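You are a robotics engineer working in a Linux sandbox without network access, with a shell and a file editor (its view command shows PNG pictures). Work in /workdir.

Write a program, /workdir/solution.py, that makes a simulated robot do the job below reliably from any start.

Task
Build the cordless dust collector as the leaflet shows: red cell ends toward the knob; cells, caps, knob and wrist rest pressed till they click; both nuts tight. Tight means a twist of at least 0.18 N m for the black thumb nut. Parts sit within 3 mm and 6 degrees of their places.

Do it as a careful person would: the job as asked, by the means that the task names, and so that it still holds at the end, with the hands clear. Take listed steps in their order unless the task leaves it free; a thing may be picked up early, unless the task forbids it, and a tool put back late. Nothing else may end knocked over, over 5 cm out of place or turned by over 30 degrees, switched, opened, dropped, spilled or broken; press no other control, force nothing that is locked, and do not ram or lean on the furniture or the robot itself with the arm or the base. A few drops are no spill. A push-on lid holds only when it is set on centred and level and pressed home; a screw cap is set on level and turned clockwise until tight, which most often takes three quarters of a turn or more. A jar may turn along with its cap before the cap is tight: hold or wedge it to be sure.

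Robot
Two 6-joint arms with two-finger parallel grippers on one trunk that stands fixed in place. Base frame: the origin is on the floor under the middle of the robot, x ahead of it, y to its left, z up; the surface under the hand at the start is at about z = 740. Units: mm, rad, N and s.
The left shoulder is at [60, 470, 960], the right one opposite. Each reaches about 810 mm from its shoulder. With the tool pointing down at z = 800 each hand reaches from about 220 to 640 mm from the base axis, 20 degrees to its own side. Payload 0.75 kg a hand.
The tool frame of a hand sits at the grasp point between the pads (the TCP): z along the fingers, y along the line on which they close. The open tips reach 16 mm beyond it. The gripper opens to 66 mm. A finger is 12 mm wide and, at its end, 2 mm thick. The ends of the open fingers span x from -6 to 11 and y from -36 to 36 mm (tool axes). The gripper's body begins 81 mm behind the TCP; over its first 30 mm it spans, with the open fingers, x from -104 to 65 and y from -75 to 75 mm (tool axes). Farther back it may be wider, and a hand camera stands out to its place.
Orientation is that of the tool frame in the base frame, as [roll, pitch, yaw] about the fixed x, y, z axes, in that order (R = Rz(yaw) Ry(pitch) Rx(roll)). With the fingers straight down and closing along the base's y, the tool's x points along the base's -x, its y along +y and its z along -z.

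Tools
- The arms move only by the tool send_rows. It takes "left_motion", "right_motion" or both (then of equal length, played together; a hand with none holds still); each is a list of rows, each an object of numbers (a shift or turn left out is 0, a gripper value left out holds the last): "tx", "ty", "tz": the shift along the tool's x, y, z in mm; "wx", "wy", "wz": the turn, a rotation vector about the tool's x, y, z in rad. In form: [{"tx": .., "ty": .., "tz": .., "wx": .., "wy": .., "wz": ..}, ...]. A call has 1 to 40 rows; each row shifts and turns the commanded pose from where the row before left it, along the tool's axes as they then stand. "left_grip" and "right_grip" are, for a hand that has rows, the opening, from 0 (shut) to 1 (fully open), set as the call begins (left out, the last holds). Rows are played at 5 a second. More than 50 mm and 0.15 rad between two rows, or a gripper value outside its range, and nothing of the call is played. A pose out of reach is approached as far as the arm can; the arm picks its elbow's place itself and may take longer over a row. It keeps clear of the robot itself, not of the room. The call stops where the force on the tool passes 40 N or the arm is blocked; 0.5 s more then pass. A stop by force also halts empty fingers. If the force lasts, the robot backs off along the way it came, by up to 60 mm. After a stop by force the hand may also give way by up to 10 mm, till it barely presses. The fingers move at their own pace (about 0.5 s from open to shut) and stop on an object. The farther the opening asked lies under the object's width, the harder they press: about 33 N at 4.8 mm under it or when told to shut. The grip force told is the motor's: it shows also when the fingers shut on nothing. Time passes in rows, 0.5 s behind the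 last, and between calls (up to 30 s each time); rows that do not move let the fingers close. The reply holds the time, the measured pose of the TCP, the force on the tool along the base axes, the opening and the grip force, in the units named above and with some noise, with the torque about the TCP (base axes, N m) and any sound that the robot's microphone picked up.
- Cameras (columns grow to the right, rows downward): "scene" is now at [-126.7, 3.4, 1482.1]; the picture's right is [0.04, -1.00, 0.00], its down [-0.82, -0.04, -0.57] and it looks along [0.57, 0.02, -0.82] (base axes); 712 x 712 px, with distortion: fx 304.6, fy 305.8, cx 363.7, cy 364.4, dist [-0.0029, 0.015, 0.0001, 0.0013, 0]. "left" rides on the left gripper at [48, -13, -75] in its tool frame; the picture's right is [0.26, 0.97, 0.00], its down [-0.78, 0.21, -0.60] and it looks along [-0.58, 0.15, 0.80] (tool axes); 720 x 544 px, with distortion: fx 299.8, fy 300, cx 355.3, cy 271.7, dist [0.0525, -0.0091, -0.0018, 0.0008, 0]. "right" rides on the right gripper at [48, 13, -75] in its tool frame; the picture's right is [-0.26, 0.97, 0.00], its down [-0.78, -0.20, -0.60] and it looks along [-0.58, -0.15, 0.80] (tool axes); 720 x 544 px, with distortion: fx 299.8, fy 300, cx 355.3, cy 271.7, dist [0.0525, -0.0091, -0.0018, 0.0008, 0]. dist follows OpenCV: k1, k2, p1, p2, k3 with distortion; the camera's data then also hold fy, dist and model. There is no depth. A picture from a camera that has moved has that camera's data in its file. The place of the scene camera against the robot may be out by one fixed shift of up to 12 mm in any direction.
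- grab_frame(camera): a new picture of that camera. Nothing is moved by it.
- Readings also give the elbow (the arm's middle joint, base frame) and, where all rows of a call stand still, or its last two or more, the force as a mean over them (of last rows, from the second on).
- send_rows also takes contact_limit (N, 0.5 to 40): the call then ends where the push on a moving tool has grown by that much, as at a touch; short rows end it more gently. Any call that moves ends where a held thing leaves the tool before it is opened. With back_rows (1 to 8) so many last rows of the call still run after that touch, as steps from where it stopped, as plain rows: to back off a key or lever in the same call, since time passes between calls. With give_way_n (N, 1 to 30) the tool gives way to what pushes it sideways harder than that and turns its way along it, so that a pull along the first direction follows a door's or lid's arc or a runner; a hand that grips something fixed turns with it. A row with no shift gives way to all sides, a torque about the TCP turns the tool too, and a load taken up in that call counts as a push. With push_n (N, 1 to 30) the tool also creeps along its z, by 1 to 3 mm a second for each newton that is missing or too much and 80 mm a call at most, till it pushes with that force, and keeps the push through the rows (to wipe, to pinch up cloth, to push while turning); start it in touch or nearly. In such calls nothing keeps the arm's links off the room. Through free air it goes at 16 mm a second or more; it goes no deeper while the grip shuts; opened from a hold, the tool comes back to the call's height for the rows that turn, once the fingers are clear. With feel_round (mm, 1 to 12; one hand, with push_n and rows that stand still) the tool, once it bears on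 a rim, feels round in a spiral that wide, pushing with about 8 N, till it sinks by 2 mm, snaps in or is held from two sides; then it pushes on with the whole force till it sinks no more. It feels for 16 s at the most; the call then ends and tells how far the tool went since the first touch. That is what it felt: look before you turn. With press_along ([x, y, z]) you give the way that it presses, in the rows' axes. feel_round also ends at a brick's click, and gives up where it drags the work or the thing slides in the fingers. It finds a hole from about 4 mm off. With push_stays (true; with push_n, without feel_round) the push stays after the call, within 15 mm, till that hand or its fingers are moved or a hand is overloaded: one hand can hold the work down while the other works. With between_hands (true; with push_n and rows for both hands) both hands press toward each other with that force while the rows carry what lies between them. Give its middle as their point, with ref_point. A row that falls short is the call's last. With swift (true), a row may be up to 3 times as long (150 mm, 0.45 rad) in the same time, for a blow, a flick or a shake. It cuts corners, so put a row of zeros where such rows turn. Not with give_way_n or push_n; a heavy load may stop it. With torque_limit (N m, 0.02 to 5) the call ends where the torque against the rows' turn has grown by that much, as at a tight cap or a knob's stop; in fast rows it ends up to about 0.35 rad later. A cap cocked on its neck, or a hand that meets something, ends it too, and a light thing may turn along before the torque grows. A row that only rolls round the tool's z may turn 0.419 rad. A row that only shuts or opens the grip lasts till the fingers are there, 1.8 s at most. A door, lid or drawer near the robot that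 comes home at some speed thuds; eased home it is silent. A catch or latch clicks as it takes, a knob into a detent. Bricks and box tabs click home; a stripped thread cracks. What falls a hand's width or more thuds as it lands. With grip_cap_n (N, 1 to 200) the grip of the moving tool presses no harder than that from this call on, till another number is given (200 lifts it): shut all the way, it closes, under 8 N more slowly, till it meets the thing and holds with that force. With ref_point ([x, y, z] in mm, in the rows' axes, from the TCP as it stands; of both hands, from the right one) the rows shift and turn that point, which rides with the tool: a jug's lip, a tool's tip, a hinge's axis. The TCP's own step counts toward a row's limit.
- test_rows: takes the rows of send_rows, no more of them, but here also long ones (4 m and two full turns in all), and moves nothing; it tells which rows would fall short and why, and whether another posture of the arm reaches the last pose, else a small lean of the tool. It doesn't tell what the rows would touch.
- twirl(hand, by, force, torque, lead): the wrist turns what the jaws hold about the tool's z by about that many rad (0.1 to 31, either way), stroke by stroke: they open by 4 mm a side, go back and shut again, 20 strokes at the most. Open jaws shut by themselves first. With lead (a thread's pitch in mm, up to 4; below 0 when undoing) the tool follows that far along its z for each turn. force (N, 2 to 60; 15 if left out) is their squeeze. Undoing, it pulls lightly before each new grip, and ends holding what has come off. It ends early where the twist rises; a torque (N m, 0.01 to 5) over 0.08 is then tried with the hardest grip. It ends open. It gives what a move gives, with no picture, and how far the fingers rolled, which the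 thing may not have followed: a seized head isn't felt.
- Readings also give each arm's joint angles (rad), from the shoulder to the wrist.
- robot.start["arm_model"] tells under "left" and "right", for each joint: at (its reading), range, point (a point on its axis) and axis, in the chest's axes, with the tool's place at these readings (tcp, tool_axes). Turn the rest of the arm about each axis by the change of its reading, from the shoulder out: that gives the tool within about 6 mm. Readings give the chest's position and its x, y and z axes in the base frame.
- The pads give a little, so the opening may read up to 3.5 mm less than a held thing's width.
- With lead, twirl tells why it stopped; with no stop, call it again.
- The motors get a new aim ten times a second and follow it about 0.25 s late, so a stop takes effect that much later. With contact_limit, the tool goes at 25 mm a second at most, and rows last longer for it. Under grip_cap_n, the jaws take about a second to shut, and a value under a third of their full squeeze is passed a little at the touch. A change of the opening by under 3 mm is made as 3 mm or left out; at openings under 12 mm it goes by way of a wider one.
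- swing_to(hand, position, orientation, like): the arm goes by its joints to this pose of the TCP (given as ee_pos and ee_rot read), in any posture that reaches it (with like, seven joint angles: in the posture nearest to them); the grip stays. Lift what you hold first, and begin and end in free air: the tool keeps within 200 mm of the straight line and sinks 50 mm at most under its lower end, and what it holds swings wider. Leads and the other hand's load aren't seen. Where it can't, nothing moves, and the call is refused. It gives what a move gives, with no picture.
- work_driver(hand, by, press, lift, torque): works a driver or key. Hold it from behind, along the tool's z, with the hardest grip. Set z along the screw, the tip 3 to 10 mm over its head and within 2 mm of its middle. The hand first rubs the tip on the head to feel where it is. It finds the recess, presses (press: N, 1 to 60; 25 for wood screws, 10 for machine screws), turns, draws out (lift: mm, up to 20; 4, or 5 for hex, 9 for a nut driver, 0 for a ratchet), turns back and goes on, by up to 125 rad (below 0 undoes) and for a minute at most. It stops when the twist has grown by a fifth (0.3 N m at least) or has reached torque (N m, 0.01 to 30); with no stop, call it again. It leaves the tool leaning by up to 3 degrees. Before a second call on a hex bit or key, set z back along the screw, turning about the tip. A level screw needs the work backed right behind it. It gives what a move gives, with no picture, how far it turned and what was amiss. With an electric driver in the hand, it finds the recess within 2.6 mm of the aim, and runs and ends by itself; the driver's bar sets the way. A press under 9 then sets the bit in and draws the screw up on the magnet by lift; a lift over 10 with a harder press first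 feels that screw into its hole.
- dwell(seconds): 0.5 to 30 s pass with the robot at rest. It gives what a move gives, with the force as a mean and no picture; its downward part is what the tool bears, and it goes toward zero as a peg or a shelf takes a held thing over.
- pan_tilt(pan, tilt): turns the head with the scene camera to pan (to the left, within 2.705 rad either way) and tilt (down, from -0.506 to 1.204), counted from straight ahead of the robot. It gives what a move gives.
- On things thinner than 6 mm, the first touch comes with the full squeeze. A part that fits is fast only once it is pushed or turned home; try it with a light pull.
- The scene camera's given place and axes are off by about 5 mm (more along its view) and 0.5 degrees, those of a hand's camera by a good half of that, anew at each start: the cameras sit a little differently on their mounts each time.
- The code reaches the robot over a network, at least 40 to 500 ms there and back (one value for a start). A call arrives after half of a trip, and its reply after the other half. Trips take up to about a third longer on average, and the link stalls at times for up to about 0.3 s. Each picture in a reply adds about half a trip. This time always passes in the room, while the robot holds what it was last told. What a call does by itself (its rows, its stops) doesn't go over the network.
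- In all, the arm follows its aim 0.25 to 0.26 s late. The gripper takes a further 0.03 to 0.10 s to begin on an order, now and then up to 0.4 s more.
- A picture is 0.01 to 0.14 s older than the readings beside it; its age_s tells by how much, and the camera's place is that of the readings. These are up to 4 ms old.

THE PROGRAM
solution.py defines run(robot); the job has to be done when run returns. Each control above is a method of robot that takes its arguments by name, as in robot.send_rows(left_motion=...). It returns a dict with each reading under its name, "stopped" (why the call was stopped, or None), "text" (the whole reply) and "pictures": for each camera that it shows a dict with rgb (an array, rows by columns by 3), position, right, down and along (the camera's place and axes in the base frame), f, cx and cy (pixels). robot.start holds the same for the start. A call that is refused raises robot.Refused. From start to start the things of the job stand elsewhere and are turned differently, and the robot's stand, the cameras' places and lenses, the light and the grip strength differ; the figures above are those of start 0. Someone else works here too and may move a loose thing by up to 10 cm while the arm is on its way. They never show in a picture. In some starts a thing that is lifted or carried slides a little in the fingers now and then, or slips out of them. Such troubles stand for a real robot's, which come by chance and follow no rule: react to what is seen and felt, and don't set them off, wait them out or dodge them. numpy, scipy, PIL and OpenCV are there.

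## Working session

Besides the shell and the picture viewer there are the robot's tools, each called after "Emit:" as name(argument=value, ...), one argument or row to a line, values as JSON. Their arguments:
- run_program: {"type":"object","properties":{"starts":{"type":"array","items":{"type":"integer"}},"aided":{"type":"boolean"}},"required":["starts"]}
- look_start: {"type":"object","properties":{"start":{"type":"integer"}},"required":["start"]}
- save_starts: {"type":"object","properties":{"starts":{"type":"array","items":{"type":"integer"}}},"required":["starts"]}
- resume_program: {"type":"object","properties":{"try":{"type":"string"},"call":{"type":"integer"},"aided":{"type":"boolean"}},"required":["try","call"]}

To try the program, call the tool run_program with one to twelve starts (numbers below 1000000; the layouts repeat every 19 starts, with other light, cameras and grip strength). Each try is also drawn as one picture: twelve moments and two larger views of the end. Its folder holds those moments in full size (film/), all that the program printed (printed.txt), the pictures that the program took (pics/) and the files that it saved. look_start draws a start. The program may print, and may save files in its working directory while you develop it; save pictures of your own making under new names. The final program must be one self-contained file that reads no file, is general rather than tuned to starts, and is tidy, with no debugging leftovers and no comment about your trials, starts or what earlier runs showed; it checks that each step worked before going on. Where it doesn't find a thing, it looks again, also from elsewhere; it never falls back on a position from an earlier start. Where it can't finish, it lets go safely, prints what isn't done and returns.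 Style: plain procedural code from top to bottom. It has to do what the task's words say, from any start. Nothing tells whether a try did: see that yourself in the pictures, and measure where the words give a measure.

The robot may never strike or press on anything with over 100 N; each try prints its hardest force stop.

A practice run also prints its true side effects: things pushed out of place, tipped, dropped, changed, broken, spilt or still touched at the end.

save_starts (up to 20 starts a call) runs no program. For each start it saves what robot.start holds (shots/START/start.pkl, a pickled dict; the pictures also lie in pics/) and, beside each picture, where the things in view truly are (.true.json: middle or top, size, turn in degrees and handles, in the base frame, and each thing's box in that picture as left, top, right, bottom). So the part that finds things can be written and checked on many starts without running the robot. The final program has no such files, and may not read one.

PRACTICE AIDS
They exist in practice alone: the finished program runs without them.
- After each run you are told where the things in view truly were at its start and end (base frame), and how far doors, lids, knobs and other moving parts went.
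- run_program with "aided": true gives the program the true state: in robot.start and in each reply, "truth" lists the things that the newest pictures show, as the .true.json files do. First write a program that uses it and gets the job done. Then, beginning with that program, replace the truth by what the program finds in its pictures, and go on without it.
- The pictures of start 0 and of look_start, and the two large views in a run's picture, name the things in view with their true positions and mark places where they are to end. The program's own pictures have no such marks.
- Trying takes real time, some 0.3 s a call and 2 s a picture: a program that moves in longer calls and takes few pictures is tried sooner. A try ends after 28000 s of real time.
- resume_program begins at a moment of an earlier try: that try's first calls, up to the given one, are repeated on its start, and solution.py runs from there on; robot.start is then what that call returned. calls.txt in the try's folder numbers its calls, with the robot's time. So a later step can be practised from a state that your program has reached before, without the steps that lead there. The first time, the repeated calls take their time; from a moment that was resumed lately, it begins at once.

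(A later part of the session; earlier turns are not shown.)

```bash
cd /workdir; cat src/d_*.py src/e_*.py
```

```text
# ---------------------------------------------------------------- pictures

# The hand cameras in the tool's axes as drawn; the fingertips in their pictures tell where they truly sit.
MOUNT = {'left': pose_of([48.1, -12.74, -74.6, -0.5434, -0.4187, 1.2638]),
         'right': pose_of([48.47, 12.92, -74.94, -0.4481, -0.5827, 1.7585])}

# Weights of red, green and blue that come out higher on a colour than on what lies around it, and the least that counts.
TINT = {'dark': (-0.33, -0.34, -0.33, -255), 'hole': (-0.33, -0.34, -0.33, -255), 'white': (-1, 0, 1, -255),
        'red': (0.8, -0.8, 0, 0),
        'orange': (0.8, 0, -0.8, 0), 'green': (-0.9, 1.5, -0.6, 0), 'mint': (-1.3, 2.3, -1, 0),
        'pink': (1.6, -2.4, 0.8, 0),
        'blue': (-1, 0, 1, 0), 'face': (0, 0, 0, 0), 'steel': (0, 0, 0, 0), 'grey': (0, 0, 0, 0)}

things = []


def project(view, points):
    """Pixels of points given in the camera's axes."""
    depth = np.maximum(points[..., 2], 1e-3)
    x, y = points[..., 0] / depth, points[..., 1] / depth
    k1, k2, p1, p2, k3 = view['dist']
    r2 = np.minimum(x * x + y * y, 3.0)
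    bulge = 1 + r2 * (k1 + r2 * (k2 + r2 * k3))
    return np.stack([view['f'] * (x * bulge + 2 * p1 * x * y + p2 * (r2 + 2 * x * x)) + view['cx'],
                     view['fy'] * (y * bulge + p1 * (r2 + 2 * y * y) + 2 * p2 * x * y) + view['cy']], -1)


def pixels(view, points):
    return project(view, apply(inv(view['camera']), points))


def sample(image, spots, outside=None):
    border = dict(borderMode=cv2.BORDER_REPLICATE) if outside is None else dict(borderValue=outside)
    return cv2.remap(image, spots.astype(np.float32), None, cv2.INTER_LINEAR, **border)


def finger_mask(view, mount, opening):
    mask = np.zeros(view['rgb'].shape[:2], np.uint8)
    for side in (-1, 1):
        for piece in (FINGER, FINGER_ROOT):
            points = apply(inv(mount), finger_points(piece, opening, side))
            points = np.vstack([points + (other - points) * t for other in points for t in (0, 0.25, 0.5)])
            spots = project(view, points[points[:, 2] > 3]).clip(-3000, 3000)
            cv2.fillConvexPoly(mask, cv2.convexHull(spots.astype(np.int32)), 1)
    return cv2.dilate(mask, np.ones((9, 9)))


def view_of(picture, hand=None):
    """A picture with its camera's true pose and a mask over the fingers."""
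    view = dict(picture, hand=hand, camera=at(*picture['position']))
    u, _, vt = np.linalg.svd(np.array([picture['right'], picture['down'], picture['along']]).T)
    view['camera'][:3, :3] = u @ vt
    view['smooth'] = cv2.GaussianBlur(picture['rgb'].astype(np.float32), (0, 0), 0.6)
    view['mask'] = np.zeros(picture['rgb'].shape[:2], np.uint8)
    if hand:
        arm = arms[hand]
        read = forward(hand, arm['q'])
        crept = joints_for(hand, at(*(picture['position'] - (read @ MOUNT[hand])[:3, 3])) @ read)
        arm['q'] = arm['q'] if crept is None else crept
        view.update(q=arm['q'], camera=tool(hand) @ arm['mount'], mask=finger_mask(view, arm['mount'], arm['opening']))
    return view


def look(robot, camera):
    return view_of(robot.grab_frame(camera=camera)['pictures'][camera], camera if camera in HANDS else None)


def finger_edges(view, mount):
    """Pixels along three sharp edges of each open finger, and the outward directions there."""
    points, along, signs = [], [], []
    for side in (1, -1):
        corners = finger_points(FINGER, FULL_OPENING, side)
        for a, b, shares, sign in ((0, 4, np.linspace(0.03, 0.9, 14), -1), (0, 1, np.linspace(0.2, 0.8, 6), 1),
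                                   (2, 5, np.linspace(0.03, 0.6, 14), 1)):
            points += [corners[a] + (corners[b] - corners[a]) * t for t in shares]
            along += [(corners[b] - corners[a]) * 0.01 * sign * side] * len(shares)
    spots = project(view, apply(inv(mount), points))
    way = project(view, apply(inv(mount), np.add(points, along))) - spots
    return np.array(points), spots, np.c_[way[:, 1], -way[:, 0]] / norm(way)[:, None]


def find_mount(view, hand):
    """Where a hand's camera sits, from its picture of the open fingers; also the share of edges that agree."""
    light = view['rgb'].max(2).astype(np.float32)
    points, _, outward = finger_edges(view, MOUNT[hand])
    steps = np.arange(-9, 9.1, 0.75)
    shifts = np.array(np.meshgrid(steps, steps, steps)).reshape(3, -1).T
    spots = project(view, apply(inv(MOUNT[hand]), points - shifts[:, None]))
    soft = cv2.GaussianBlur(light, (0, 0), 1.5)
    rise = sample(soft, spots + 4 * outward) - sample(soft, spots - 4 * outward)
    found = np.r_[shifts[rise.clip(0, 60).mean(1).argmax()], 0, 0, 0]

    def mount(v):
        return at(*v[:3]) @ MOUNT[hand] @ pose_of(np.r_[0, 0, 0, v[3:]])

    for width in (10, 6, 4, 3, 2):
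        _, spots, outward = finger_edges(view, mount(found))
        steps = np.arange(-width - 1, width + 1.01, 0.25)
        profile = sample(cv2.GaussianBlur(light, (0, 0), 0.7), spots[:, None] + outward[:, None] * steps[:, None])
        rise = profile[:, 8:] - profile[:, :-8]
        edge, clear = spots + outward * steps[4:-4][rise.argmax(1), None], rise.max(1) > 30

        def errors(v):
            miss = ((finger_edges(view, mount(v))[1] - edge) * outward).sum(1) * clear
            return np.r_[miss, v[:3] / 12, v[3:] / 0.02]

        fitted = least_squares(errors, found, loss='cauchy', f_scale=width / 4, x_scale=[1, 1, 1, 0.01, 0.01, 0.01])
        found = fitted.x
    return mount(found), np.mean(clear & (abs(fitted.fun[:-6]) < 1))


def first_hit(shape, origin, rays):
    """Along each ray, the distance to the nearest solid (in ray lengths) and that solid's number."""
    nearest, which = np.full(len(rays), np.inf), np.full(len(rays), -1)
    units = rays / norm(rays)[:, None]
    for number, piece in enumerate(shape):
        to_centre = piece['centre'] - origin
        near = np.nonzero(to_centre @ to_centre - (units @ to_centre) ** 2 < piece['radius'] ** 2)[0]
        if len(near):
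            slope = rays[near] @ piece['planes'][:, :3].T + 1e-12
            cut = -(piece['planes'][:, :3] @ origin + piece['planes'][:, 3]) / slope
            enter, leave = np.where(slope < 0, cut, -np.inf).max(1), np.where(slope > 0, cut, np.inf).min(1)
            hit = (enter < leave) & (enter > 0) & (enter < nearest[near])
            nearest[near[hit]], which[near[hit]] = enter[hit], number
    return nearest, which


def colour_seen(thing, pose, origin, points):
    """The colour that the model of the scene shows toward each point, and whether it is the thing's own."""
    nearest, colour, own = np.full(len(points), np.inf), np.full(len(points), '', 'U8'), np.zeros(len(points), bool)
    for other, place in [(thing, pose)] + [(t, t['pose']) for t in things if t is not thing and t['pose'] is not None]:
        shape = SHAPES[other['kind']]
        eye = apply(inv(place), origin)
        distance, which = first_hit(shape, eye, apply(inv(place), points) - eye)
        closer = distance < nearest
        nearest[closer], own[closer] = distance[closer], other is thing
        colour[closer] = np.array([piece['colour'] for piece in shape])[which[closer]]
    return colour, own, nearest


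def outline(view, thing, pose, gap=5.0, masked=True):
    """Points on the visible outlines of a thing's colours, with their pixels and the outward directions there."""
    to_camera = inv(view['camera']) @ pose
    eye = inv(to_camera)[:3, 3]
    ends, bulge, colour = [], [], []
    for piece in SHAPES[thing['kind']]:
        if piece['traced']:
            facing = piece['sides'][..., :3] @ eye + piece['sides'][..., 3] > 0
            rim = facing[:, 0] != facing[:, 1]
            ends.append(piece['ends'][rim])
            bulge.append(piece['sides'][rim, :, :3].sum(1))
            colour += [piece['colour']] * rim.sum()
    ends, bulge, colour = np.vstack(ends), np.vstack(bulge), np.array(colour)
    along = ends[:, 1] - ends[:, 0]
    middle = ends.mean(1) - eye
    length = np.minimum(norm(np.cross(along, middle)) / norm(middle) ** 2 * view['f'] / gap, 50)
    marks = np.arange(0.5, length.sum())
    edge = np.searchsorted(np.cumsum(length), marks)
    points = ends[edge, 1] - along[edge] * ((np.cumsum(length)[edge] - marks) / length[edge])[:, None]
    out = np.cross(points - eye, along[edge])
    out *= (np.sign((out * bulge[edge]).sum(1)) * norm(points - eye) / view['f'] / (norm(out) + 1e-9))[:, None]
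    local = apply(to_camera, points)
    spots = project(view, local)
    keep = (local[:, 2] > 20) & (norm(local[:, :2]) < 1.7 * local[:, 2])
    if masked and len(spots):
        keep &= sample(view['mask'], spots[None], outside=9)[0] == 0
    points, out, spots, colour, along = points[keep], out[keep], spots[keep], colour[edge][keep], along[edge][keep]
    probes = apply(pose, np.vstack([points - 0.1 * out, points - 1.3 * out, points + 1.3 * out]))
    seen, own, reach = [np.reshape(a, (3, -1)) for a in colour_seen(thing, pose, view['camera'][:3, 3], probes)]
    keep = own[0] & (reach[0] > 0.93) & (seen[0] == colour) & (seen[1] == colour) & (seen[2] != colour)
    way = project(view, apply(to_camera, points + 0.1 * along / norm(along)[:, None])) - spots
    normal = np.c_[-way[:, 1], way[:, 0]] / (norm(way)[:, None] + 1e-12)
    normal *= np.sign((normal * (project(view, apply(to_camera, points + out)) - spots)).sum(1))[:, None]
    tint = np.array([TINT[c] for c in colour[keep]], np.float32).reshape(-1, 4)
    return dict(points=points[keep], spots=spots[keep], normal=normal[keep], tint=tint, colour=colour[keep])


def contrast(inside, outside, tint):
    """How much more the inside has of a tint than the outside; without a tint, how much they differ at all."""
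    within, beyond = [np.maximum((side * tint[..., :3]).sum(-1), tint[..., 3]) for side in (inside, outside)]
    tinted = np.where(tint.any(-1), within - beyond, norm(inside - outside) * 0.6)
    return tinted / (np.maximum(inside.mean(-1), outside.mean(-1)) + 30)


def scan(view, thing, poses, blur):
    """The one among many poses at which the thing's outline agrees best with the picture."""
    poses = np.array(poses)
    edges = outline(view, thing, poses[len(poses) // 2], gap=8, masked=False)
    if len(edges['points']) < 6:
        return poses[len(poses) // 2]
    pick = slice(None, None, len(edges['points']) // 300 + 1)
    to_camera = inv(view['camera']) @ poses
    spots = project(view, edges['points'][pick] @ to_camera[:, :3, :3].transpose(0, 2, 1) + to_camera[:, None, :3, 3])
    soft, reach = cv2.GaussianBlur(view['smooth'], (0, 0), blur), edges['normal'][pick] * (1 + blur)
    agree = contrast(sample(soft, spots - reach), sample(soft, spots + reach), edges['tint'][pick]).clip(0, 0.25)
    shown = sample(view['mask'], spots, outside=9) == 0
    return poses[((agree * shown).sum(1) / np.maximum(shown.sum(1), 0.7 * shown[len(poses) // 2].sum() + 1)).argmax()]


def find_edges(view, edges, width):
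    """How far out along its normal each outline point's edge lies in the picture, and whether there is one."""
    steps = np.arange(-width - 1.5, width + 1.51, 0.5)
    spots = edges['spots'][:, None] + edges['normal'][:, None] * steps[:, None]
    profile = cv2.remap(view['smooth'], spots.astype(np.float32), None, cv2.INTER_CUBIC,
                        borderMode=cv2.BORDER_REPLICATE)
    tint, steps = edges['tint'][:, None], steps[2:-2]
    change = profile[:, :-4] - profile[:, 4:]
    sharp = np.where(tint.any(-1), (change * tint[..., :3]).sum(-1), norm(change))
    strength = contrast(profile[:, :-4], profile[:, 4:], tint)
    peak = (sharp[:, 1:-1] >= sharp[:, :-2]) & (sharp[:, 1:-1] > sharp[:, 2:])
    peak &= sample(view['mask'], spots[:, 3:-3], outside=9) == 0
    worth = peak * strength[:, 1:-1].clip(0, 0.3) * np.exp(-0.5 * (steps[1:-1] / (1.2 * width)) ** 2)
    row, best = np.arange(len(worth)), worth.argmax(1) + 1
    before, top, after = sharp[row, best - 1], sharp[row, best], sharp[row, best + 1]
    offset = steps[best] + 0.25 * np.clip((before - after) / (before - 2 * top + after - 1e-9), -2, 2)
    return offset, worth.max(1) > 0.045


def fit(view, thing, pose, doubt, widths=(8, 5, 3, 2), axes=np.eye(4)):
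    """Refine a pose, doubted by so much along and about some axes on the thing, until its outline lies on the edges.

    Returns the pose with the share and the number of outline points that agree.
    """
    prior, doubt = pose, np.array(doubt, float)
    for width in widths:
        edges = outline(view, thing, pose)
        if len(edges['points']) < 8:
            return dict(pose=prior, share=0.0, count=0)
        offset, clear = find_edges(view, edges, width)
        points, normal = apply(inv(axes), edges['points']), edges['normal']
        target = edges['spots'] + normal * offset[:, None]
        for _ in range(4):
            to_camera = inv(view['camera']) @ pose @ axes
            nudged = [points] + [points + 0.01 * e
                                 for e in np.eye(3)] + [points + 1e-4 * np.cross(e, points) for e in np.eye(3)]
            miss = ((project(view, apply(to_camera, nudged)) - target) * normal).sum(-1)
            slopes = (miss[1:] - miss[0]).T / np.repeat([0.01, 1e-4], 3)
            weight = clear / (1 + (miss[0] / (0.25 * width)) ** 2) / (0.4 * width) ** 2
            firmness = slopes.T @ (slopes * weight[:, None])
            pull = slopes.T @ (weight * miss[0]) + vector_of(inv(prior @ axes) @ pose @ axes) / doubt ** 2
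            pose = pose @ axes @ pose_of(-np.linalg.solve(firmness + np.diag(doubt ** -2), pull)) @ inv(axes)
        agree = clear & (abs(miss[0]) < 1.2)
    return dict(pose=pose_of(vector_of(pose)), share=agree.mean(), count=agree.sum())


# ---------------------------------------------------------------- finding things roughly, in a picture laid flat on the table

CELL = 2.0
WOOD = np.array([214, 190, 150])
MAP_X, MAP_Y = np.meshgrid(np.arange(190, 840, CELL), np.arange(-640, 680, CELL), indexing='ij')

room = {}

# Red over green and green over blue, in percent of the brightness, and how widely these spread.
HUES = {'orange': (40, 32, 14), 'green': (-35, 26, 20), 'red': (62, -1, 26), 'mint': (-17, 6, 10), 'pink': (13, -3, 7),
        'blue': (-26, -28, 24), 'wood': (11, 19.5, 9), 'plain': (1, 2, 13)}

# Per kind: the height it is seen at, the turn after which it repeats (0: round), the least score, and its patches as
# (look, weight, x, y, half length, half width, breadth if only a rim).
PATTERNS = {
    'base': (20, 2 * PI, 0.5,
             [('white', 0.8, 0, -10, 138, 14, 0), ('white', 0.4, 0, 0, 142, 87, 8), ('white', -0.7, 0, 0, 165, 110, 10)]
             + [('white', -0.25, x, y, 22, 22, 8) for x, y in SHAFTS]
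             + [('white', -0.1, MIDDLE + k * 115.9, CELL_ROW, 5, 20, 0) for k in (-1, 1)]),
    'housing': (43, PI, 0.35, [('mint', 1, 0, 0, 124, 60, 0), ('mint', -0.7, 0, 0, 150, 92, 16)]),
    'rest': (44, PI, 0.3, [('pink', 1, 0, 0, 116, 24, 0), ('pink', -1, 0, 0, 140, 50, 14)]),
    'tray': (9, PI, 0.25, [('warm', -1, 0, 0, 166, 133, 8), ('warm', 1, 0, 0, 177, 144, 8)]),
    'filter': (22, PI, 0.12,
               [('blue', 1, 0, 0, 103, 39, 7), ('blue', 0.2, 0, 0, 20, 6, 0), ('blue', -0.7, 0, 0, 120, 56, 10),
                              ('blue', -0.5, 0, 0, 88, 24, 8)]),
    'grille': (14, PI, 0.35, [(name, 0.25, 0, y, 100, 17, 0) for y in (-20, 20) for name in ('slots', 'dark')]
               + [('slots', -0.3, 0, 0, 124, 56, 16), ('dark', -0.3, 0, 0, 134, 54, 10)]),
    'rotor': (6, 0, 0.4,
              [('dark', 0.4, 0, 0, 14, 14, 0), ('dark', 0.6, 0, 0, 26, 26, 10), ('dark', -1, 0, 0, 46, 46, 8)]),
    'cell': (13, 2 * PI, 0.4,
             [('green', 1, -5, 0, 25, 6, 0), ('red', 0.6, 28, 0, 4, 6, 0), ('green', -1, 0, 0, 42, 22, 8)]),
    'cap': (11, 0, 0.25, [('orange', 1, 0, 0, 6, 6, 0), ('orange', -1, 0, 0, 20, 20, 6)]),
    'knob': (14, 0, 0.25, [('mint', 1, 0, 0, 8, 8, 0), ('mint', -1, 0, 0, 26, 26, 7)]),
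    'nut': (9, 0, 0.4, [('dark', 1, 0, 0, 11, 11, 0), ('dark', -1, 0, 0, 26, 26, 6)])}


def balanced(view):
    """A view with its colours evened out, so that the table top looks the same in any light."""
    spots = pixels(view, np.dstack([MAP_X, MAP_Y, 0 * MAP_X + TABLE]))[::6, ::6]
    colours = sample(view['smooth'], spots)[(sample(view['mask'], spots, outside=9) == 0) & room['bare'][::6, ::6]]
    colours = colours[colours.mean(1) > 100]
    if len(colours) < 30:
        return view
    order = np.argsort((colours[:, 0] - colours[:, 2]) / colours.mean(1))
    wood = np.median(colours[order[int(0.6 * len(order)):int(0.9 * len(order))]], 0)
    return dict(view, smooth=view['smooth'] * (WOOD / wood).astype(np.float32))


def looks_like(view, name):
    """How much each pixel has a certain look, from 0 to 1."""
    rgb = view['smooth']
    light = rgb.mean(2) / WOOD.mean()
    if name in HUES:
        u, v, spread = HUES[name]
        scale = 100 / (rgb.mean(2) + 10)
        miss = np.hypot(scale * (rgb[..., 0] - rgb[..., 1]) - u, scale * (rgb[..., 1] - rgb[..., 2]) - v)
        return np.clip(1.6 - miss / spread, 0, 1) * np.clip((light - (0.72 if name == 'wood' else 0.3)) / 0.13, 0, 1)
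    if name == 'warm':
        return np.clip((rgb[..., 0] - rgb[..., 2]) / (rgb.mean(2) + 10) / 0.1 - 1.8, 0, 1) + 0.5 * looks_like(view,
                                                                                                              'mint')
    if name == 'white':
        return np.clip((rgb[..., 2] / WOOD.mean() - 0.8) / 0.2, 0, 1) * looks_like(view, 'plain')
    if name == 'dark':
        return np.clip((0.9 - light) / 0.25, 0, 1) * np.clip(2 - np.ptp(rgb, axis=2) / 28, 0, 1)
    raw = view['rgb'].mean(2)
    grain = cv2.blur(abs(raw - cv2.blur(raw, (3, 3))) / (raw + 20), (3, 3))
    return np.clip(grain / 0.03 - 0.3, 0, 1) * np.clip((1 - cv2.blur(light, (3, 3))) / 0.15, 0, 1) * looks_like(view,
                                                                                                                'plain')


def laid_flat(view, name, height):
    spots = pixels(view, np.dstack([MAP_X, MAP_Y, 0 * MAP_X + TABLE + height]))
    return sample((looks_like(view, name) * (view['mask'] == 0)).astype(np.float32), spots, outside=0)


def patch(x, y, half_x, half_y, rim, yaw, reach):
    """A patch of a pattern as a filter that averages over it; round where there is no yaw."""
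    a, b = np.meshgrid(*[np.arange(-reach, reach + 1) * CELL] * 2, indexing='ij')
    if yaw is None:
        depth = half_x - np.hypot(a, b)
    else:
        c, s = np.cos(yaw), np.sin(yaw)
        depth = np.minimum(half_x - abs(c * a + s * b - x), half_y - abs(c * b - s * a - y))
    cover = np.clip(depth / CELL + 0.5, 0, 1) * (np.clip((rim - depth) / CELL + 0.5, 0, 1) if rim else 1)
    return cover / cover.sum()


def cells_of(points):
    """Row and column in the map under each point."""
    spots = np.round((np.asarray(points)[..., :2] - [MAP_X[0, 0], MAP_Y[0, 0]]) / CELL).astype(np.int32)
    return spots[..., 0].clip(0, MAP_X.shape[0] - 1), spots[..., 1].clip(0, MAP_X.shape[1] - 1)


def paint(chart, points, value):
    return cv2.fillConvexPoly(chart, cv2.convexHull(np.stack(cells_of(points)[::-1], -1)), float(value))


def disc(radius):
    return cv2.getStructuringElement(cv2.MORPH_ELLIPSE, (2 * round(radius / CELL) + 1,) * 2)


def distance_from(area):
    return cv2.distanceTransform((~area).astype(np.uint8), cv2.DIST_L2, 5).clip(0, 1000) * CELL


def corners_of(thing):
    return apply(thing['pose'], np.vstack([piece['points'] for piece in SHAPES[thing['kind']]]))


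def covered(solids, margin, eye=None):
    """The part of the map that some solids, given by their corners, stand on and hide from an eye."""
    chart = np.zeros(MAP_X.shape, np.uint8)
    for corners in solids:
        if eye is not None:
            corners = np.vstack([corners, eye + (corners - eye) * (TABLE - eye[2]) / (corners[:, 2:] - eye[2])])
        paint(chart, corners, 1)
    return distance_from(chart > 0) <= margin


def spot(view, kind, taken, count):
    """The likeliest places (x, y, yaw) of a kind of thing, outside the taken part of the map and not sought in vain before."""
    height, period, least, patches = PATTERNS[kind]
    maps = {name: laid_flat(view, name, height) for name in {p[0] for p in patches}}
    reach = int(max(np.hypot(abs(p[2]) + p[4], abs(p[3]) + p[5]) for p in patches) / CELL) + 1
    best, best_yaw = np.full(MAP_X.shape, -9.0), np.zeros(MAP_X.shape)
    for yaw in np.arange(0, period, np.radians(4)) if period else [None]:
        score = sum(cv2.filter2D(flat, -1, sum(p[1] * patch(*p[2:], yaw, reach) for p in patches if p[0] == name),
                                 borderType=cv2.BORDER_CONSTANT) for name, flat in maps.items())
        for miss in room['misses']:
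            if miss['kind'] == kind and (yaw is None
                                         or abs(wrap((yaw - yaw_of(miss['pose'])) * 2 * PI / period)) < 0.25):
                score[np.hypot(MAP_X - miss['pose'][0, 3], MAP_Y - miss['pose'][1, 3]) < 12] = -9
        best_yaw[score > best] = yaw or 0
        best = np.maximum(best, score)
    best[taken] = -9
    found = []
    while len(found) < count and best.max() > least:
        i = np.unravel_index(best.argmax(), best.shape)
        found.append((MAP_X[i], MAP_Y[i], best_yaw[i]))
        best[covered([corners_of(dict(kind=kind, pose=at(MAP_X[i], MAP_Y[i]) @ rz(best_yaw[i])))], reach / 2)] = -9
    return found
```

```bash
cd /workdir; cat src/f_*.py src/g_*.py
```

```text
# ---------------------------------------------------------------- getting about, and calibrating the arms

CLEAR = TABLE + 150


def stance(x, y, z, heading, lean=0.0):
    """The tool pointing down, leaning toward its heading, with the camera on the side that faces away from it."""
    return at(x, y, z) @ rz(heading) @ ry(PI - lean)


def bearing(hand, point):
    return np.arctan2(point[1] - SHOULDER[hand][1], point[0] - SHOULDER[hand][0])


def raised(hand, pose, height):
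    """Joint readings with the tool at least that high, drawn in toward the shoulder as far as needed."""
    pose, away = at(z=max(0, height - pose[2, 3])) @ pose, bearing(hand, pose[:3, 3])
    for draw in range(0, 200, 4):
        q = readings_for(hand, at(-draw * np.cos(away), -draw * np.sin(away)) @ pose, False)
        if q is not None and q[2] > LOWEST[2] + 0.1:
            return q
    raise Trouble('a pose is out of reach')


def between(start, end):
    count = int(np.max(abs(end - start) / [0.06, 0.06, 0.08, 0.1, 0.1, 0.13])) + 1
    return [start + (end - start) * i / count for i in range(1, count + 1)]


def rise(robot, hand, height=CLEAR, **options):
    """Go straight up to a height, and make sure of the commanded pose there."""
    arm, pose = arms[hand], tool(hand)
    if pose[2, 3] < height - 12:
        follow(robot, hand, [raised(hand, pose, z)
                             for z in np.linspace(pose[2, 3], height, int((height - pose[2, 3]) / 25) + 2)[1:]],
               **options)
    if not arm['synced']:
        swing(robot, hand, arm['q'])


def level_way(hand, start, end):
    """Joint readings between two postures, on which the tool turns about the upright, so that what it holds stays level."""
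    first, steps = tool(hand, start), between(start, end)
    change, wound = tool(hand, end) @ inv(first), SIDE[hand] * ((end - start)[0] - (end - start)[5])
    turn = wound + wrap(yaw_of(change) - wound)
    tilt, path = vector_of(rz(-turn) @ change) * [0, 0, 0, 1, 1, 1], [start]
    for i, q in enumerate(steps[:-1], 1):
        facing = rz(turn * i / len(steps)) @ pose_of(tilt * i / len(steps)) @ at(*-first[:3, 3]) @ first
        path.append(readings_for(hand, at(*apply(tool(hand, q), [0, 0, -WRIST])) @ facing @ at(z=WRIST), False))
    return list(np.unwrap(path, axis=0)[1:].clip(LOWEST, HIGHEST)) + [end]


def safe_height(hand, pose):
    """How high the TCP has to be for the tool, and for what it holds, to pass over everything."""
    arm = arms[hand]
    if arm['holding'] is None:
        return CLEAR
    corners = corners_of(dict(arm['holding'], pose=pose @ arm['hold'])) - pose[:3, 3]
    return max(CLEAR, TABLE + PLATE + 100 + np.max(0.2 * norm(corners[:, :2]) - corners[:, 2]))


def travel(robot, hand, goal, **options):
    """Go up, over and down to a pose, with the other arm out of the way."""
    arm = arms[hand]
    end = readings_for(hand, goal, False)
    if end is None:
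        raise Trouble('a pose is out of reach')
    for other in HANDS:
        if other != hand and not arms[other]['parked']:
            park(robot, other)
    rise(robot, hand, safe_height(hand, tool(hand)))
    arm['parked'] = False
    height = safe_height(hand, goal)
    path = [raised(hand, tool(hand, q), safe_height(hand, tool(hand, q)))
            for q in level_way(hand, arm['q'], raised(hand, goal, height))]
    drop = height - goal[2, 3]
    if drop > 0:
        path += [raised(hand, goal, z) for z in np.linspace(height, goal[2, 3], int(drop / 25) + 2)[1:-1]]
    stopped = follow(robot, hand, path[:None if drop > 0 else -1] + [end.clip(LOWEST, HIGHEST)], **options)['stopped']
    if stopped:
        raise Trouble(f'the {hand} arm was stopped: {stopped}')


def park(robot, hand):
    """Fold an arm to its own side, out of the scene camera's view of the table."""
    arm = arms[hand]
    rise(robot, hand)
    rest = np.array([-0.45, -0.25, 1.85, 0, 1.54, np.clip(arm['q'][5], -1.6, 1.6)])
    follow(robot, hand, between(arm['q'], rest))
    arm['parked'] = True


def gaze(hand, point, height, roll, least_lean=0.0):
    """A pose of the tool, that high above a point, from which its camera sees the point well."""
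    away = bearing(hand, point)
    for lean in np.arange(least_lean, 1.2, 0.05):
        pose = stance(*point, away, lean) @ rz(SIDE[hand] * roll) @ at(x=-15, z=-height / np.cos(lean))
        q = readings_for(hand, pose)
        if q is not None and q[2] > 0.55:
            return pose
    return None


def look_down(robot, point, height):
    """A view of a point from above, by the nearer hand that gets there; None if neither does."""
    for hand in sorted(HANDS, key=lambda hand: norm(SHOULDER[hand] - point)):
        pose = gaze(hand, point, height, 0)
        if pose is not None:
            travel(robot, hand, pose, opening=FULL_OPENING)
            return look(robot, hand)
    return None


def calibrate(base, sightings):
    """Fit the base's place and each arm's joint offsets, shoulder and camera mount to what the cameras saw of the base.

    Returns how badly the sightings still agree, in units of their noise.
    """
    of_arm = [0.025, 0.008, 0.012, 0.05, 0.035, 0.045] + [4, 4, 2.5] + [0.6, 0.4, 1.5, 0.007, 0.007, 0.007]
    doubt = np.array([8, 8, 0.1] + of_arm * 2)
    first, start = {hand: arms[hand]['mount'] for hand in HANDS}, base['pose']

    def errors(scaled):
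        v = scaled * doubt
        base['pose'] = at(v[0], v[1]) @ start @ rz(v[2])
        for hand, own in zip(HANDS, v[3:].reshape(2, -1)):
            mount = at(*own[9:12]) @ first[hand] @ pose_of(np.r_[0, 0, 0, own[12:]])
            arms[hand].update(offset=own[:6], shift=own[6:9], mount=mount)
        misses = [vector_of(inv(tool(hand, q)) @ base['pose'] @ inv(arms[hand]['mount'] @ seen))
                  for hand, q, seen in sightings]
        return np.r_[np.ravel(misses / np.repeat([0.4, 0.002], 3)), scaled]

    best = least_squares(errors, np.zeros(len(doubt)), loss='soft_l1', f_scale=2.5).x
    return np.mean(abs(errors(best)[:-len(doubt)]))


def learn_arms(robot, base):
    """Look at the base from several sides with each hand, and calibrate."""
    sightings = []
    for hand in HANDS:
        seen = 0
        for roll, height, lean, aside in ((0, 190, 0, 0), (-2.3, 150, 0.5, 40), (-1.1, 135, 0, -40),
                                          (1.1, 150, 0.45, -40),
                                          (2.4, 135, 0, 40), (0.5, 170, 0.3, 0), (-0.5, 170, 0.1, 0),
                                          (-1.7, 170, 0.2, 0)):
            pose = gaze(hand, apply(base['pose'], [aside, 0, 0]), height, roll, lean)
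            if pose is None or seen == 5:
                continue
            travel(robot, hand, pose)
            view = look(robot, hand)
            turns = np.arange(-0.15, 0.151, 0.015)
            rough = scan(view, base, [view['camera'] @ pose_of([0, 0, 0, a, b, c]) @ inv(view['camera']) @ base['pose']
                                      for c in (-0.08, -0.04, 0, 0.04, 0.08) for a in turns for b in turns], 2)
            found = fit(view, base, rough, [15, 15, 15, 0.1, 0.1, 0.1], (16, 10, 6, 4, 3, 2))
            if found['share'] > 0.7 and found['count'] > 70:
                sightings.append((hand, view['q'], inv(view['camera']) @ found['pose']))
                seen += 1
        if seen < 3:
            raise Trouble(f'the {hand} camera could not make out the base')
    if calibrate(base, sightings) > 2:
        raise Trouble('the views of the base do not agree')


def wake(robot):
    for hand in HANDS:
        arms[hand] = dict(offset=np.zeros(6), shift=np.zeros(3), trim=np.zeros(6), mount=MOUNT[hand], synced=False,
                          parked=False, holding=None, clicked=False)
    note(robot.start)
    things.clear()
    SHAPES['base'] = base_shape()
    shares = {}
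    for hand in HANDS:
        arms[hand]['mount'], shares[hand] = find_mount(view_of(robot.start['pictures'][hand], hand), hand)
    for hand in HANDS:
        park(robot, hand)
        if shares[hand] < 0.85:
            mount, share = find_mount(look(robot, hand), hand)
            arms[hand]['mount'] = mount if share > shares[hand] else arms[hand]['mount']


# ---------------------------------------------------------------- keeping track of the scene

COUNTS = {'base': 1, 'tray': 2, 'housing': 1, 'rest': 1, 'filter': 1, 'grille': 1, 'rotor': 3, 'cell': 3, 'cap': 3,
          'knob': 1, 'nut': 2}
ROUND = ('rotor', 'cap', 'knob', 'nut')
SMALL = ROUND + ('cell',)
CLICKING = ('cap', 'cell', 'knob', 'rest')

# How far a thing's middle stays from whatever else has been found.
ELBOW_ROOM = {'tray': 105, 'grille': 28, 'rotor': 14}
REACHES = [np.hypot(MAP_X - x, MAP_Y - y) for x, y, _ in SHOULDER.values()]

# Height of a thing's origin when it lies on the bare table, and when it lies in a tray.
LYING = {'tray': (0, 0), 'base': (PLATE, PLATE), 'cell': (8.8, 16), 'filter': (0, 12), 'grille': (0, 12)}

# Poses of a part that look much like its true one.
LOOKALIKES = dict.fromkeys(('rest', 'housing', 'grille'), [at(SLOT_PITCH * k) for k in range(-4, 5) if k])
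LOOKALIKES['cell'] = [at(-13) @ rz(PI)]


def share_of(found):
    return found['share']


def every(kind):
    return [thing for thing in things if thing['kind'] == kind]


def free_seats(kind):
    filled = [seat for other, seat in every('base')[0].get('parts', []) if other == kind]
    return [seat for seat in SEATS[kind] if all(apart(seat, other) > 10 for other in filled)]


def forget(thing):
    things[:] = [other for other in things if other is not thing]


def build_in(thing, seat):
    """From now on a part counts as a piece of the base."""
    forget(thing)
    every('base')[0].setdefault('parts', []).append((thing['kind'], seat))
    SHAPES['base'] = SHAPES['base'] + [solid(apply(seat, piece['points']), piece['colour'],
                                             piece['traced'] and piece['colour'] != 'dark')
                                       for piece in SHAPES[thing['kind']]]


def within(kind, point, half_x, half_y):
    return any(np.all(abs(apply(inv(thing['pose']), point)[:2]) < [half_x, half_y]) for thing in every(kind))


def aboard(thing):
    return thing['kind'] != 'base' and within('base', thing['pose'][:3, 3], 145, 90)


def move_base(pose):
    """The base is found at a new pose, and what lies on it has gone along."""
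    base = every('base')[0]
    for thing in [thing for thing in things if aboard(thing)]:
        thing['pose'] = pose @ inv(base['pose']) @ thing['pose']
    base['pose'] = pose


def lying(kind, x, y, yaw):
    floor = TABLE + PLATE * within('base', [x, y, TABLE], 145, 90)
    return at(x, y, floor + LYING.get(kind, (0, 4))[within('tray', [x, y, TABLE], 165, 132)]) @ rz(yaw)


def scene_view(robot):
    for hand in HANDS:
        if not arms[hand]['parked']:
            park(robot, hand)
    view = look(robot, 'scene')
    return balanced(dict(view, camera=room['shift'] @ view['camera']))


def off_limits(kind, taken, margin):
    """Where a thing's middle is not looked for: near what is taken, out of reach, and on strange things that could pass for it."""
    taken = taken | room['strange'] & (kind in SMALL + ('grille',))
    return (distance_from(taken) <= margin) | (np.minimum(*REACHES) > 770 - 1.2 * ELBOW_ROOM.get(kind, 0))


def find_missing(view, kinds):
    """Look for those things of some kinds whose place is not known."""
    for kind in kinds:
        missing = (len(free_seats(kind)) if kind in SEATS else COUNTS[kind]) - len(every(kind))
        if missing:
            taken = covered([corners_of(thing) for thing in things if thing['kind'] != 'tray'], 3,
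                            view['camera'][:3, 3])
            places = spot(view, kind, off_limits(kind, taken, ELBOW_ROOM.get(kind, 5)), missing)
            things.extend([dict(kind=kind, pose=lying(kind, *place)) for place in places])


def chart_table(view):
    """Note where the table is bare, and where something else than the job's things stands or the table ends."""
    wood = cv2.medianBlur(laid_flat(view, 'wood', 0), 5) > 0.5
    ours = covered(map(corners_of, things), 10, view['camera'][:3, 3])
    room['strange'] = distance_from(distance_from(wood | ours) > 45) <= 45
    room['edge'] = MAP_X[(wood.mean(1) > 0.5).argmax(), 0]
    room['strange'] |= MAP_X < room['edge']
    room['bare'] = wood & ~ours


def relief(skip=()):
    """The height of what stands on each cell of the map; strange things are taken to rise steeply from their foot."""
    behind = room['strange'] & (MAP_X > room['edge'] + 200)
    heights = (TABLE + np.minimum(2.5 * distance_from(~behind), 220)).astype(np.float32)
    pieces = [apply(thing['pose'], piece['points']) for thing in things if not any(thing is t for t in skip)
              for piece in SHAPES[thing['kind']]]
    drawn = np.zeros_like(heights)
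    for corners in sorted(pieces, key=lambda corners: corners[:, 2].max()):
        paint(drawn, corners, corners[:, 2].max())
    return np.maximum(heights, drawn)


def upright(pose, z):
    return at(*pose[:2, 3], z) @ rz(yaw_of(pose))


def restings(thing):
    """Ways in which a part may have come to lie at its place: on a seat, or level or aslant on what is there."""
    kind, flat = thing['kind'], upright(thing['pose'], 0)
    poses = [every('base')[0]['pose'] @ seat for seat in free_seats(kind)]
    poses = [pose for pose in poses if apart(pose, flat) < 30]
    floors = cv2.morphologyEx(relief([thing]), cv2.MORPH_OPEN, disc(10))[covered([corners_of(thing)], 4)]
    for floor in np.unique(np.percentile(floors, [5, 50, 95], method='nearest').round()):
        for tilt in [np.eye(4)] + [rx(angle) for angle in (-0.4, -0.2, 0.2,
                                                           0.4)] + [ry(angle) for angle in (-0.3, -0.12, 0.12, 0.3)]:
            poses.append(at(z=floor - corners_of(dict(kind=kind, pose=flat @ tilt))[:, 2].min()) @ flat @ tilt)
    return poses


def occupied(thing, pose):
    """Whether a pose of a part lies in another one that is known, or in a bare motor, which looks like a rotor."""
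    base, kind = every('base')[0], thing['kind']
    places = [other['pose'] for other in every(kind) if other is not thing and other.get('seen')]
    places += [base['pose'] @ seat for other, seat in base.get('parts', []) if other == kind]
    places += [base['pose'] @ at(*spot, -3) for spot in SHAFTS if kind == 'rotor']
    core = [(x, 0, 0) for x in (range(-24, 25, 8) if kind == 'cell' else [0])]
    return any(norm(apply(pose, core)[:, None] - apply(place, core)).min() < 11 for place in places)


def match(view, thing, prior, reach, doubt):
    """The best fit of a part within some reach of a pose."""
    kind, steps = thing['kind'], np.linspace(-reach, reach, 2 * int(reach / 1.5) + 1)
    turns = {'rotor': np.arange(-3, 4) * 0.128, 'cell': np.arange(-3, 4) * reach / 200}.get(
        kind, [0] if kind in ROUND else np.arange(-2, 3) * reach / 600)
    rough = scan(view, thing, [at(x, y) @ turned
                               for turned in [prior @ rz(turn) for turn in turns] for x in steps for y in steps], 1.5)
    found = fit(view, thing, rough, doubt, (8, 5, 3, 2) if kind in ROUND else (12, 8, 5, 3, 2))
    return dict(found, share=0.0) if occupied(thing, found['pose']) else found


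def unconfused(view, thing, found, doubt):
    """A fit, or one of a pose that looks much the same, if that agrees clearly better."""
    twins = [fit(view, thing, found['pose'] @ twin, doubt) for twin in LOOKALIKES.get(thing['kind'], ())]
    return max([found] + [twin for twin in twins if twin['share'] > max(0.68, found['share'] + 0.03)], key=share_of)


def notice(view, thing, reach, fallen=False):
    """Update a loose part from a hand camera's view, if it shows within some reach of where it was thought."""
    kind = thing['kind']
    doubt = [4, 4, 3, 0.001, 0.12, 0.1] if kind == 'cell' else [4, 4, 1.5, 0.005, 0.005, 0.1]
    found = unconfused(view, thing, match(view, thing, thing['pose'], reach, doubt), doubt)
    if found['share'] < 0.75:
        doubt = [6, 6, 6, 0.001 if kind == 'cell' else 0.12, 0.12, 0.1]
        others = [match(view, thing, pose, reach, doubt)
                  for pose in [thing['pose']] + (restings(thing) if fallen else [])]
        other = unconfused(view, thing, max(others, key=lambda other: other['share'] * (other['count'] >= 12)), doubt)
        found = other if other['share'] > max(0.7 if other['count'] > 45 else 0.8, found['share'] + 0.15) else found
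    seen = found['share'] > 0.6 and found['count'] >= 12
    if seen:
        thing.update(pose=found['pose'], seen=True)
    return seen


def notice_base(view, reach=20):
    """Update the base from a hand camera's view, searching within some reach of where it was."""
    base = every('base')[0]
    prior, steps = upright(base['pose'], TABLE + PLATE), np.linspace(-reach, reach, 15)
    doubt, widths = [3, 3, 1, 0.003, 0.003, 0.02], (8, 5, 3, 2)
    if len(outline(view, base, prior)['points']) < 70:
        move_base(fit(view, base, prior, np.divide(doubt, 4), (3, 2))['pose'])
        return
    found = fit(view, base, prior, doubt, widths)
    if found['share'] < 0.7:
        rough = scan(view, base, [at(x, y) @ prior @ rz(turn) for turn in steps / 120 for x in steps for y in steps], 2)
        other = fit(view, base, rough, doubt, widths)
        found = other if other['share'] > max(0.6, found['share']) else found
    if found['share'] < 0.37:
        raise Trouble('the base is not where it was')
    move_base(found['pose'])


def trace_base(view):
    """Find the base again in the scene camera's view, with whatever has been built onto it."""
    base = every('base')[0]
    prior, steps = upright(base['pose'], TABLE + PLATE), np.arange(-125, 126, 5)
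    roughs = [scan(view, base, [at(x, y) @ turned for x in steps for y in steps], 1.5)
              for turned in [prior @ rz(turn) for turn in np.arange(-9, 10) * 0.07]]
    found = max([fit(view, base, rough, [5, 5, 0.1, 0.001, 0.001, 0.05], (4, 3, 2)) for rough in roughs],
                key=lambda result: result['count'])
    move_base(found['pose'])


def survey_base(robot):
    """Look at the whole base with a free hand; if it has gone far, with the scene camera first."""
    base = every('base')[0]
    try:
        notice_base(look_down(robot, base['pose'][:3, 3], 190) or scene_view(robot), 25)
    except Trouble:
        trace_base(scene_view(robot))
        notice_base(look_down(robot, base['pose'][:3, 3], 170) or scene_view(robot), 25)


def confirm(robot, thing):
    """Have a good look at the place where a part may lie, and count on it if it is there."""
    view = look_down(robot, thing['pose'][:3, 3], 150 if thing['kind'] in SMALL else 190)
    seen = view is not None and notice(view, thing, 20, fallen=True)
    (things if seen else room['misses']).append(thing)
    return seen


def views(robot, places=()):
    """Pictures of the table, one after another: of some places, from the scene camera, and from the hands all over it."""
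    sweep = [(room['edge'] + x, y * side)
             for side in (-1, 1) for x, y in ((110, 400), (330, 400), (330, 130), (110, 130))]
    for place in [*places, None, *sweep]:
        view = scene_view(robot) if place is None else look_down(robot, np.r_[place, TABLE], 230)
        if view is not None:
            yield balanced(view) if view['hand'] else view


def search(robot, kind):
    """Look for a part of some kind, first where it was lost and then all over the table."""
    lost = [miss for miss in room['misses'] if miss['kind'] == kind][-1:]
    if lost and confirm(robot, dict(lost[0])):
        return
    colours = {piece['colour'] for piece in SHAPES[kind]} - {'face', 'hole'}
    alike = [apply(thing['pose'], piece['points']) for thing in things for piece in SHAPES[thing['kind']]
             if piece['colour'] in colours]
    for view in views(robot, [miss['pose'][:2, 3] for miss in lost]):
        for found in spot(view, kind, off_limits(kind, covered(alike, 3, view['camera'][:3, 3]), 2), 2):
            if confirm(robot, dict(kind=kind, pose=lying(kind, *found))):
                return
    room['misses'] = []
    things[:] = [thing for thing in things if thing['kind'] not in SEATS or aboard(thing)]
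    find_missing(scene_view(robot), [other for other in COUNTS if other in SEATS])


def lose(thing):
    """Note that a part is not where it was thought to be."""
    forget(thing)
    room['misses'].append(thing)
    return Trouble(f'the {thing["kind"]} is not where it was')


def get_ready(robot):
    """Find the base, calibrate on it, and then find everything else."""
    room.update(shift=np.eye(4), bare=MAP_X > 0, strange=MAP_X < 0, edge=MAP_X[0, 0], misses=[])
    wake(robot)
    for view in views(robot):
        find_missing(view, ['base'])
        if every('base'):
            break
    else:
        raise Trouble('the base was not found')
    base = every('base')[0]
    rough = base['pose']
    learn_arms(robot, base)
    room['shift'] = at(*(base['pose'] - rough)[:2, 3])
    view = scene_view(robot)
    find_missing(view, ['tray', 'housing', 'rest', 'filter'])
    chart_table(view)
    find_missing(view, COUNTS)
```

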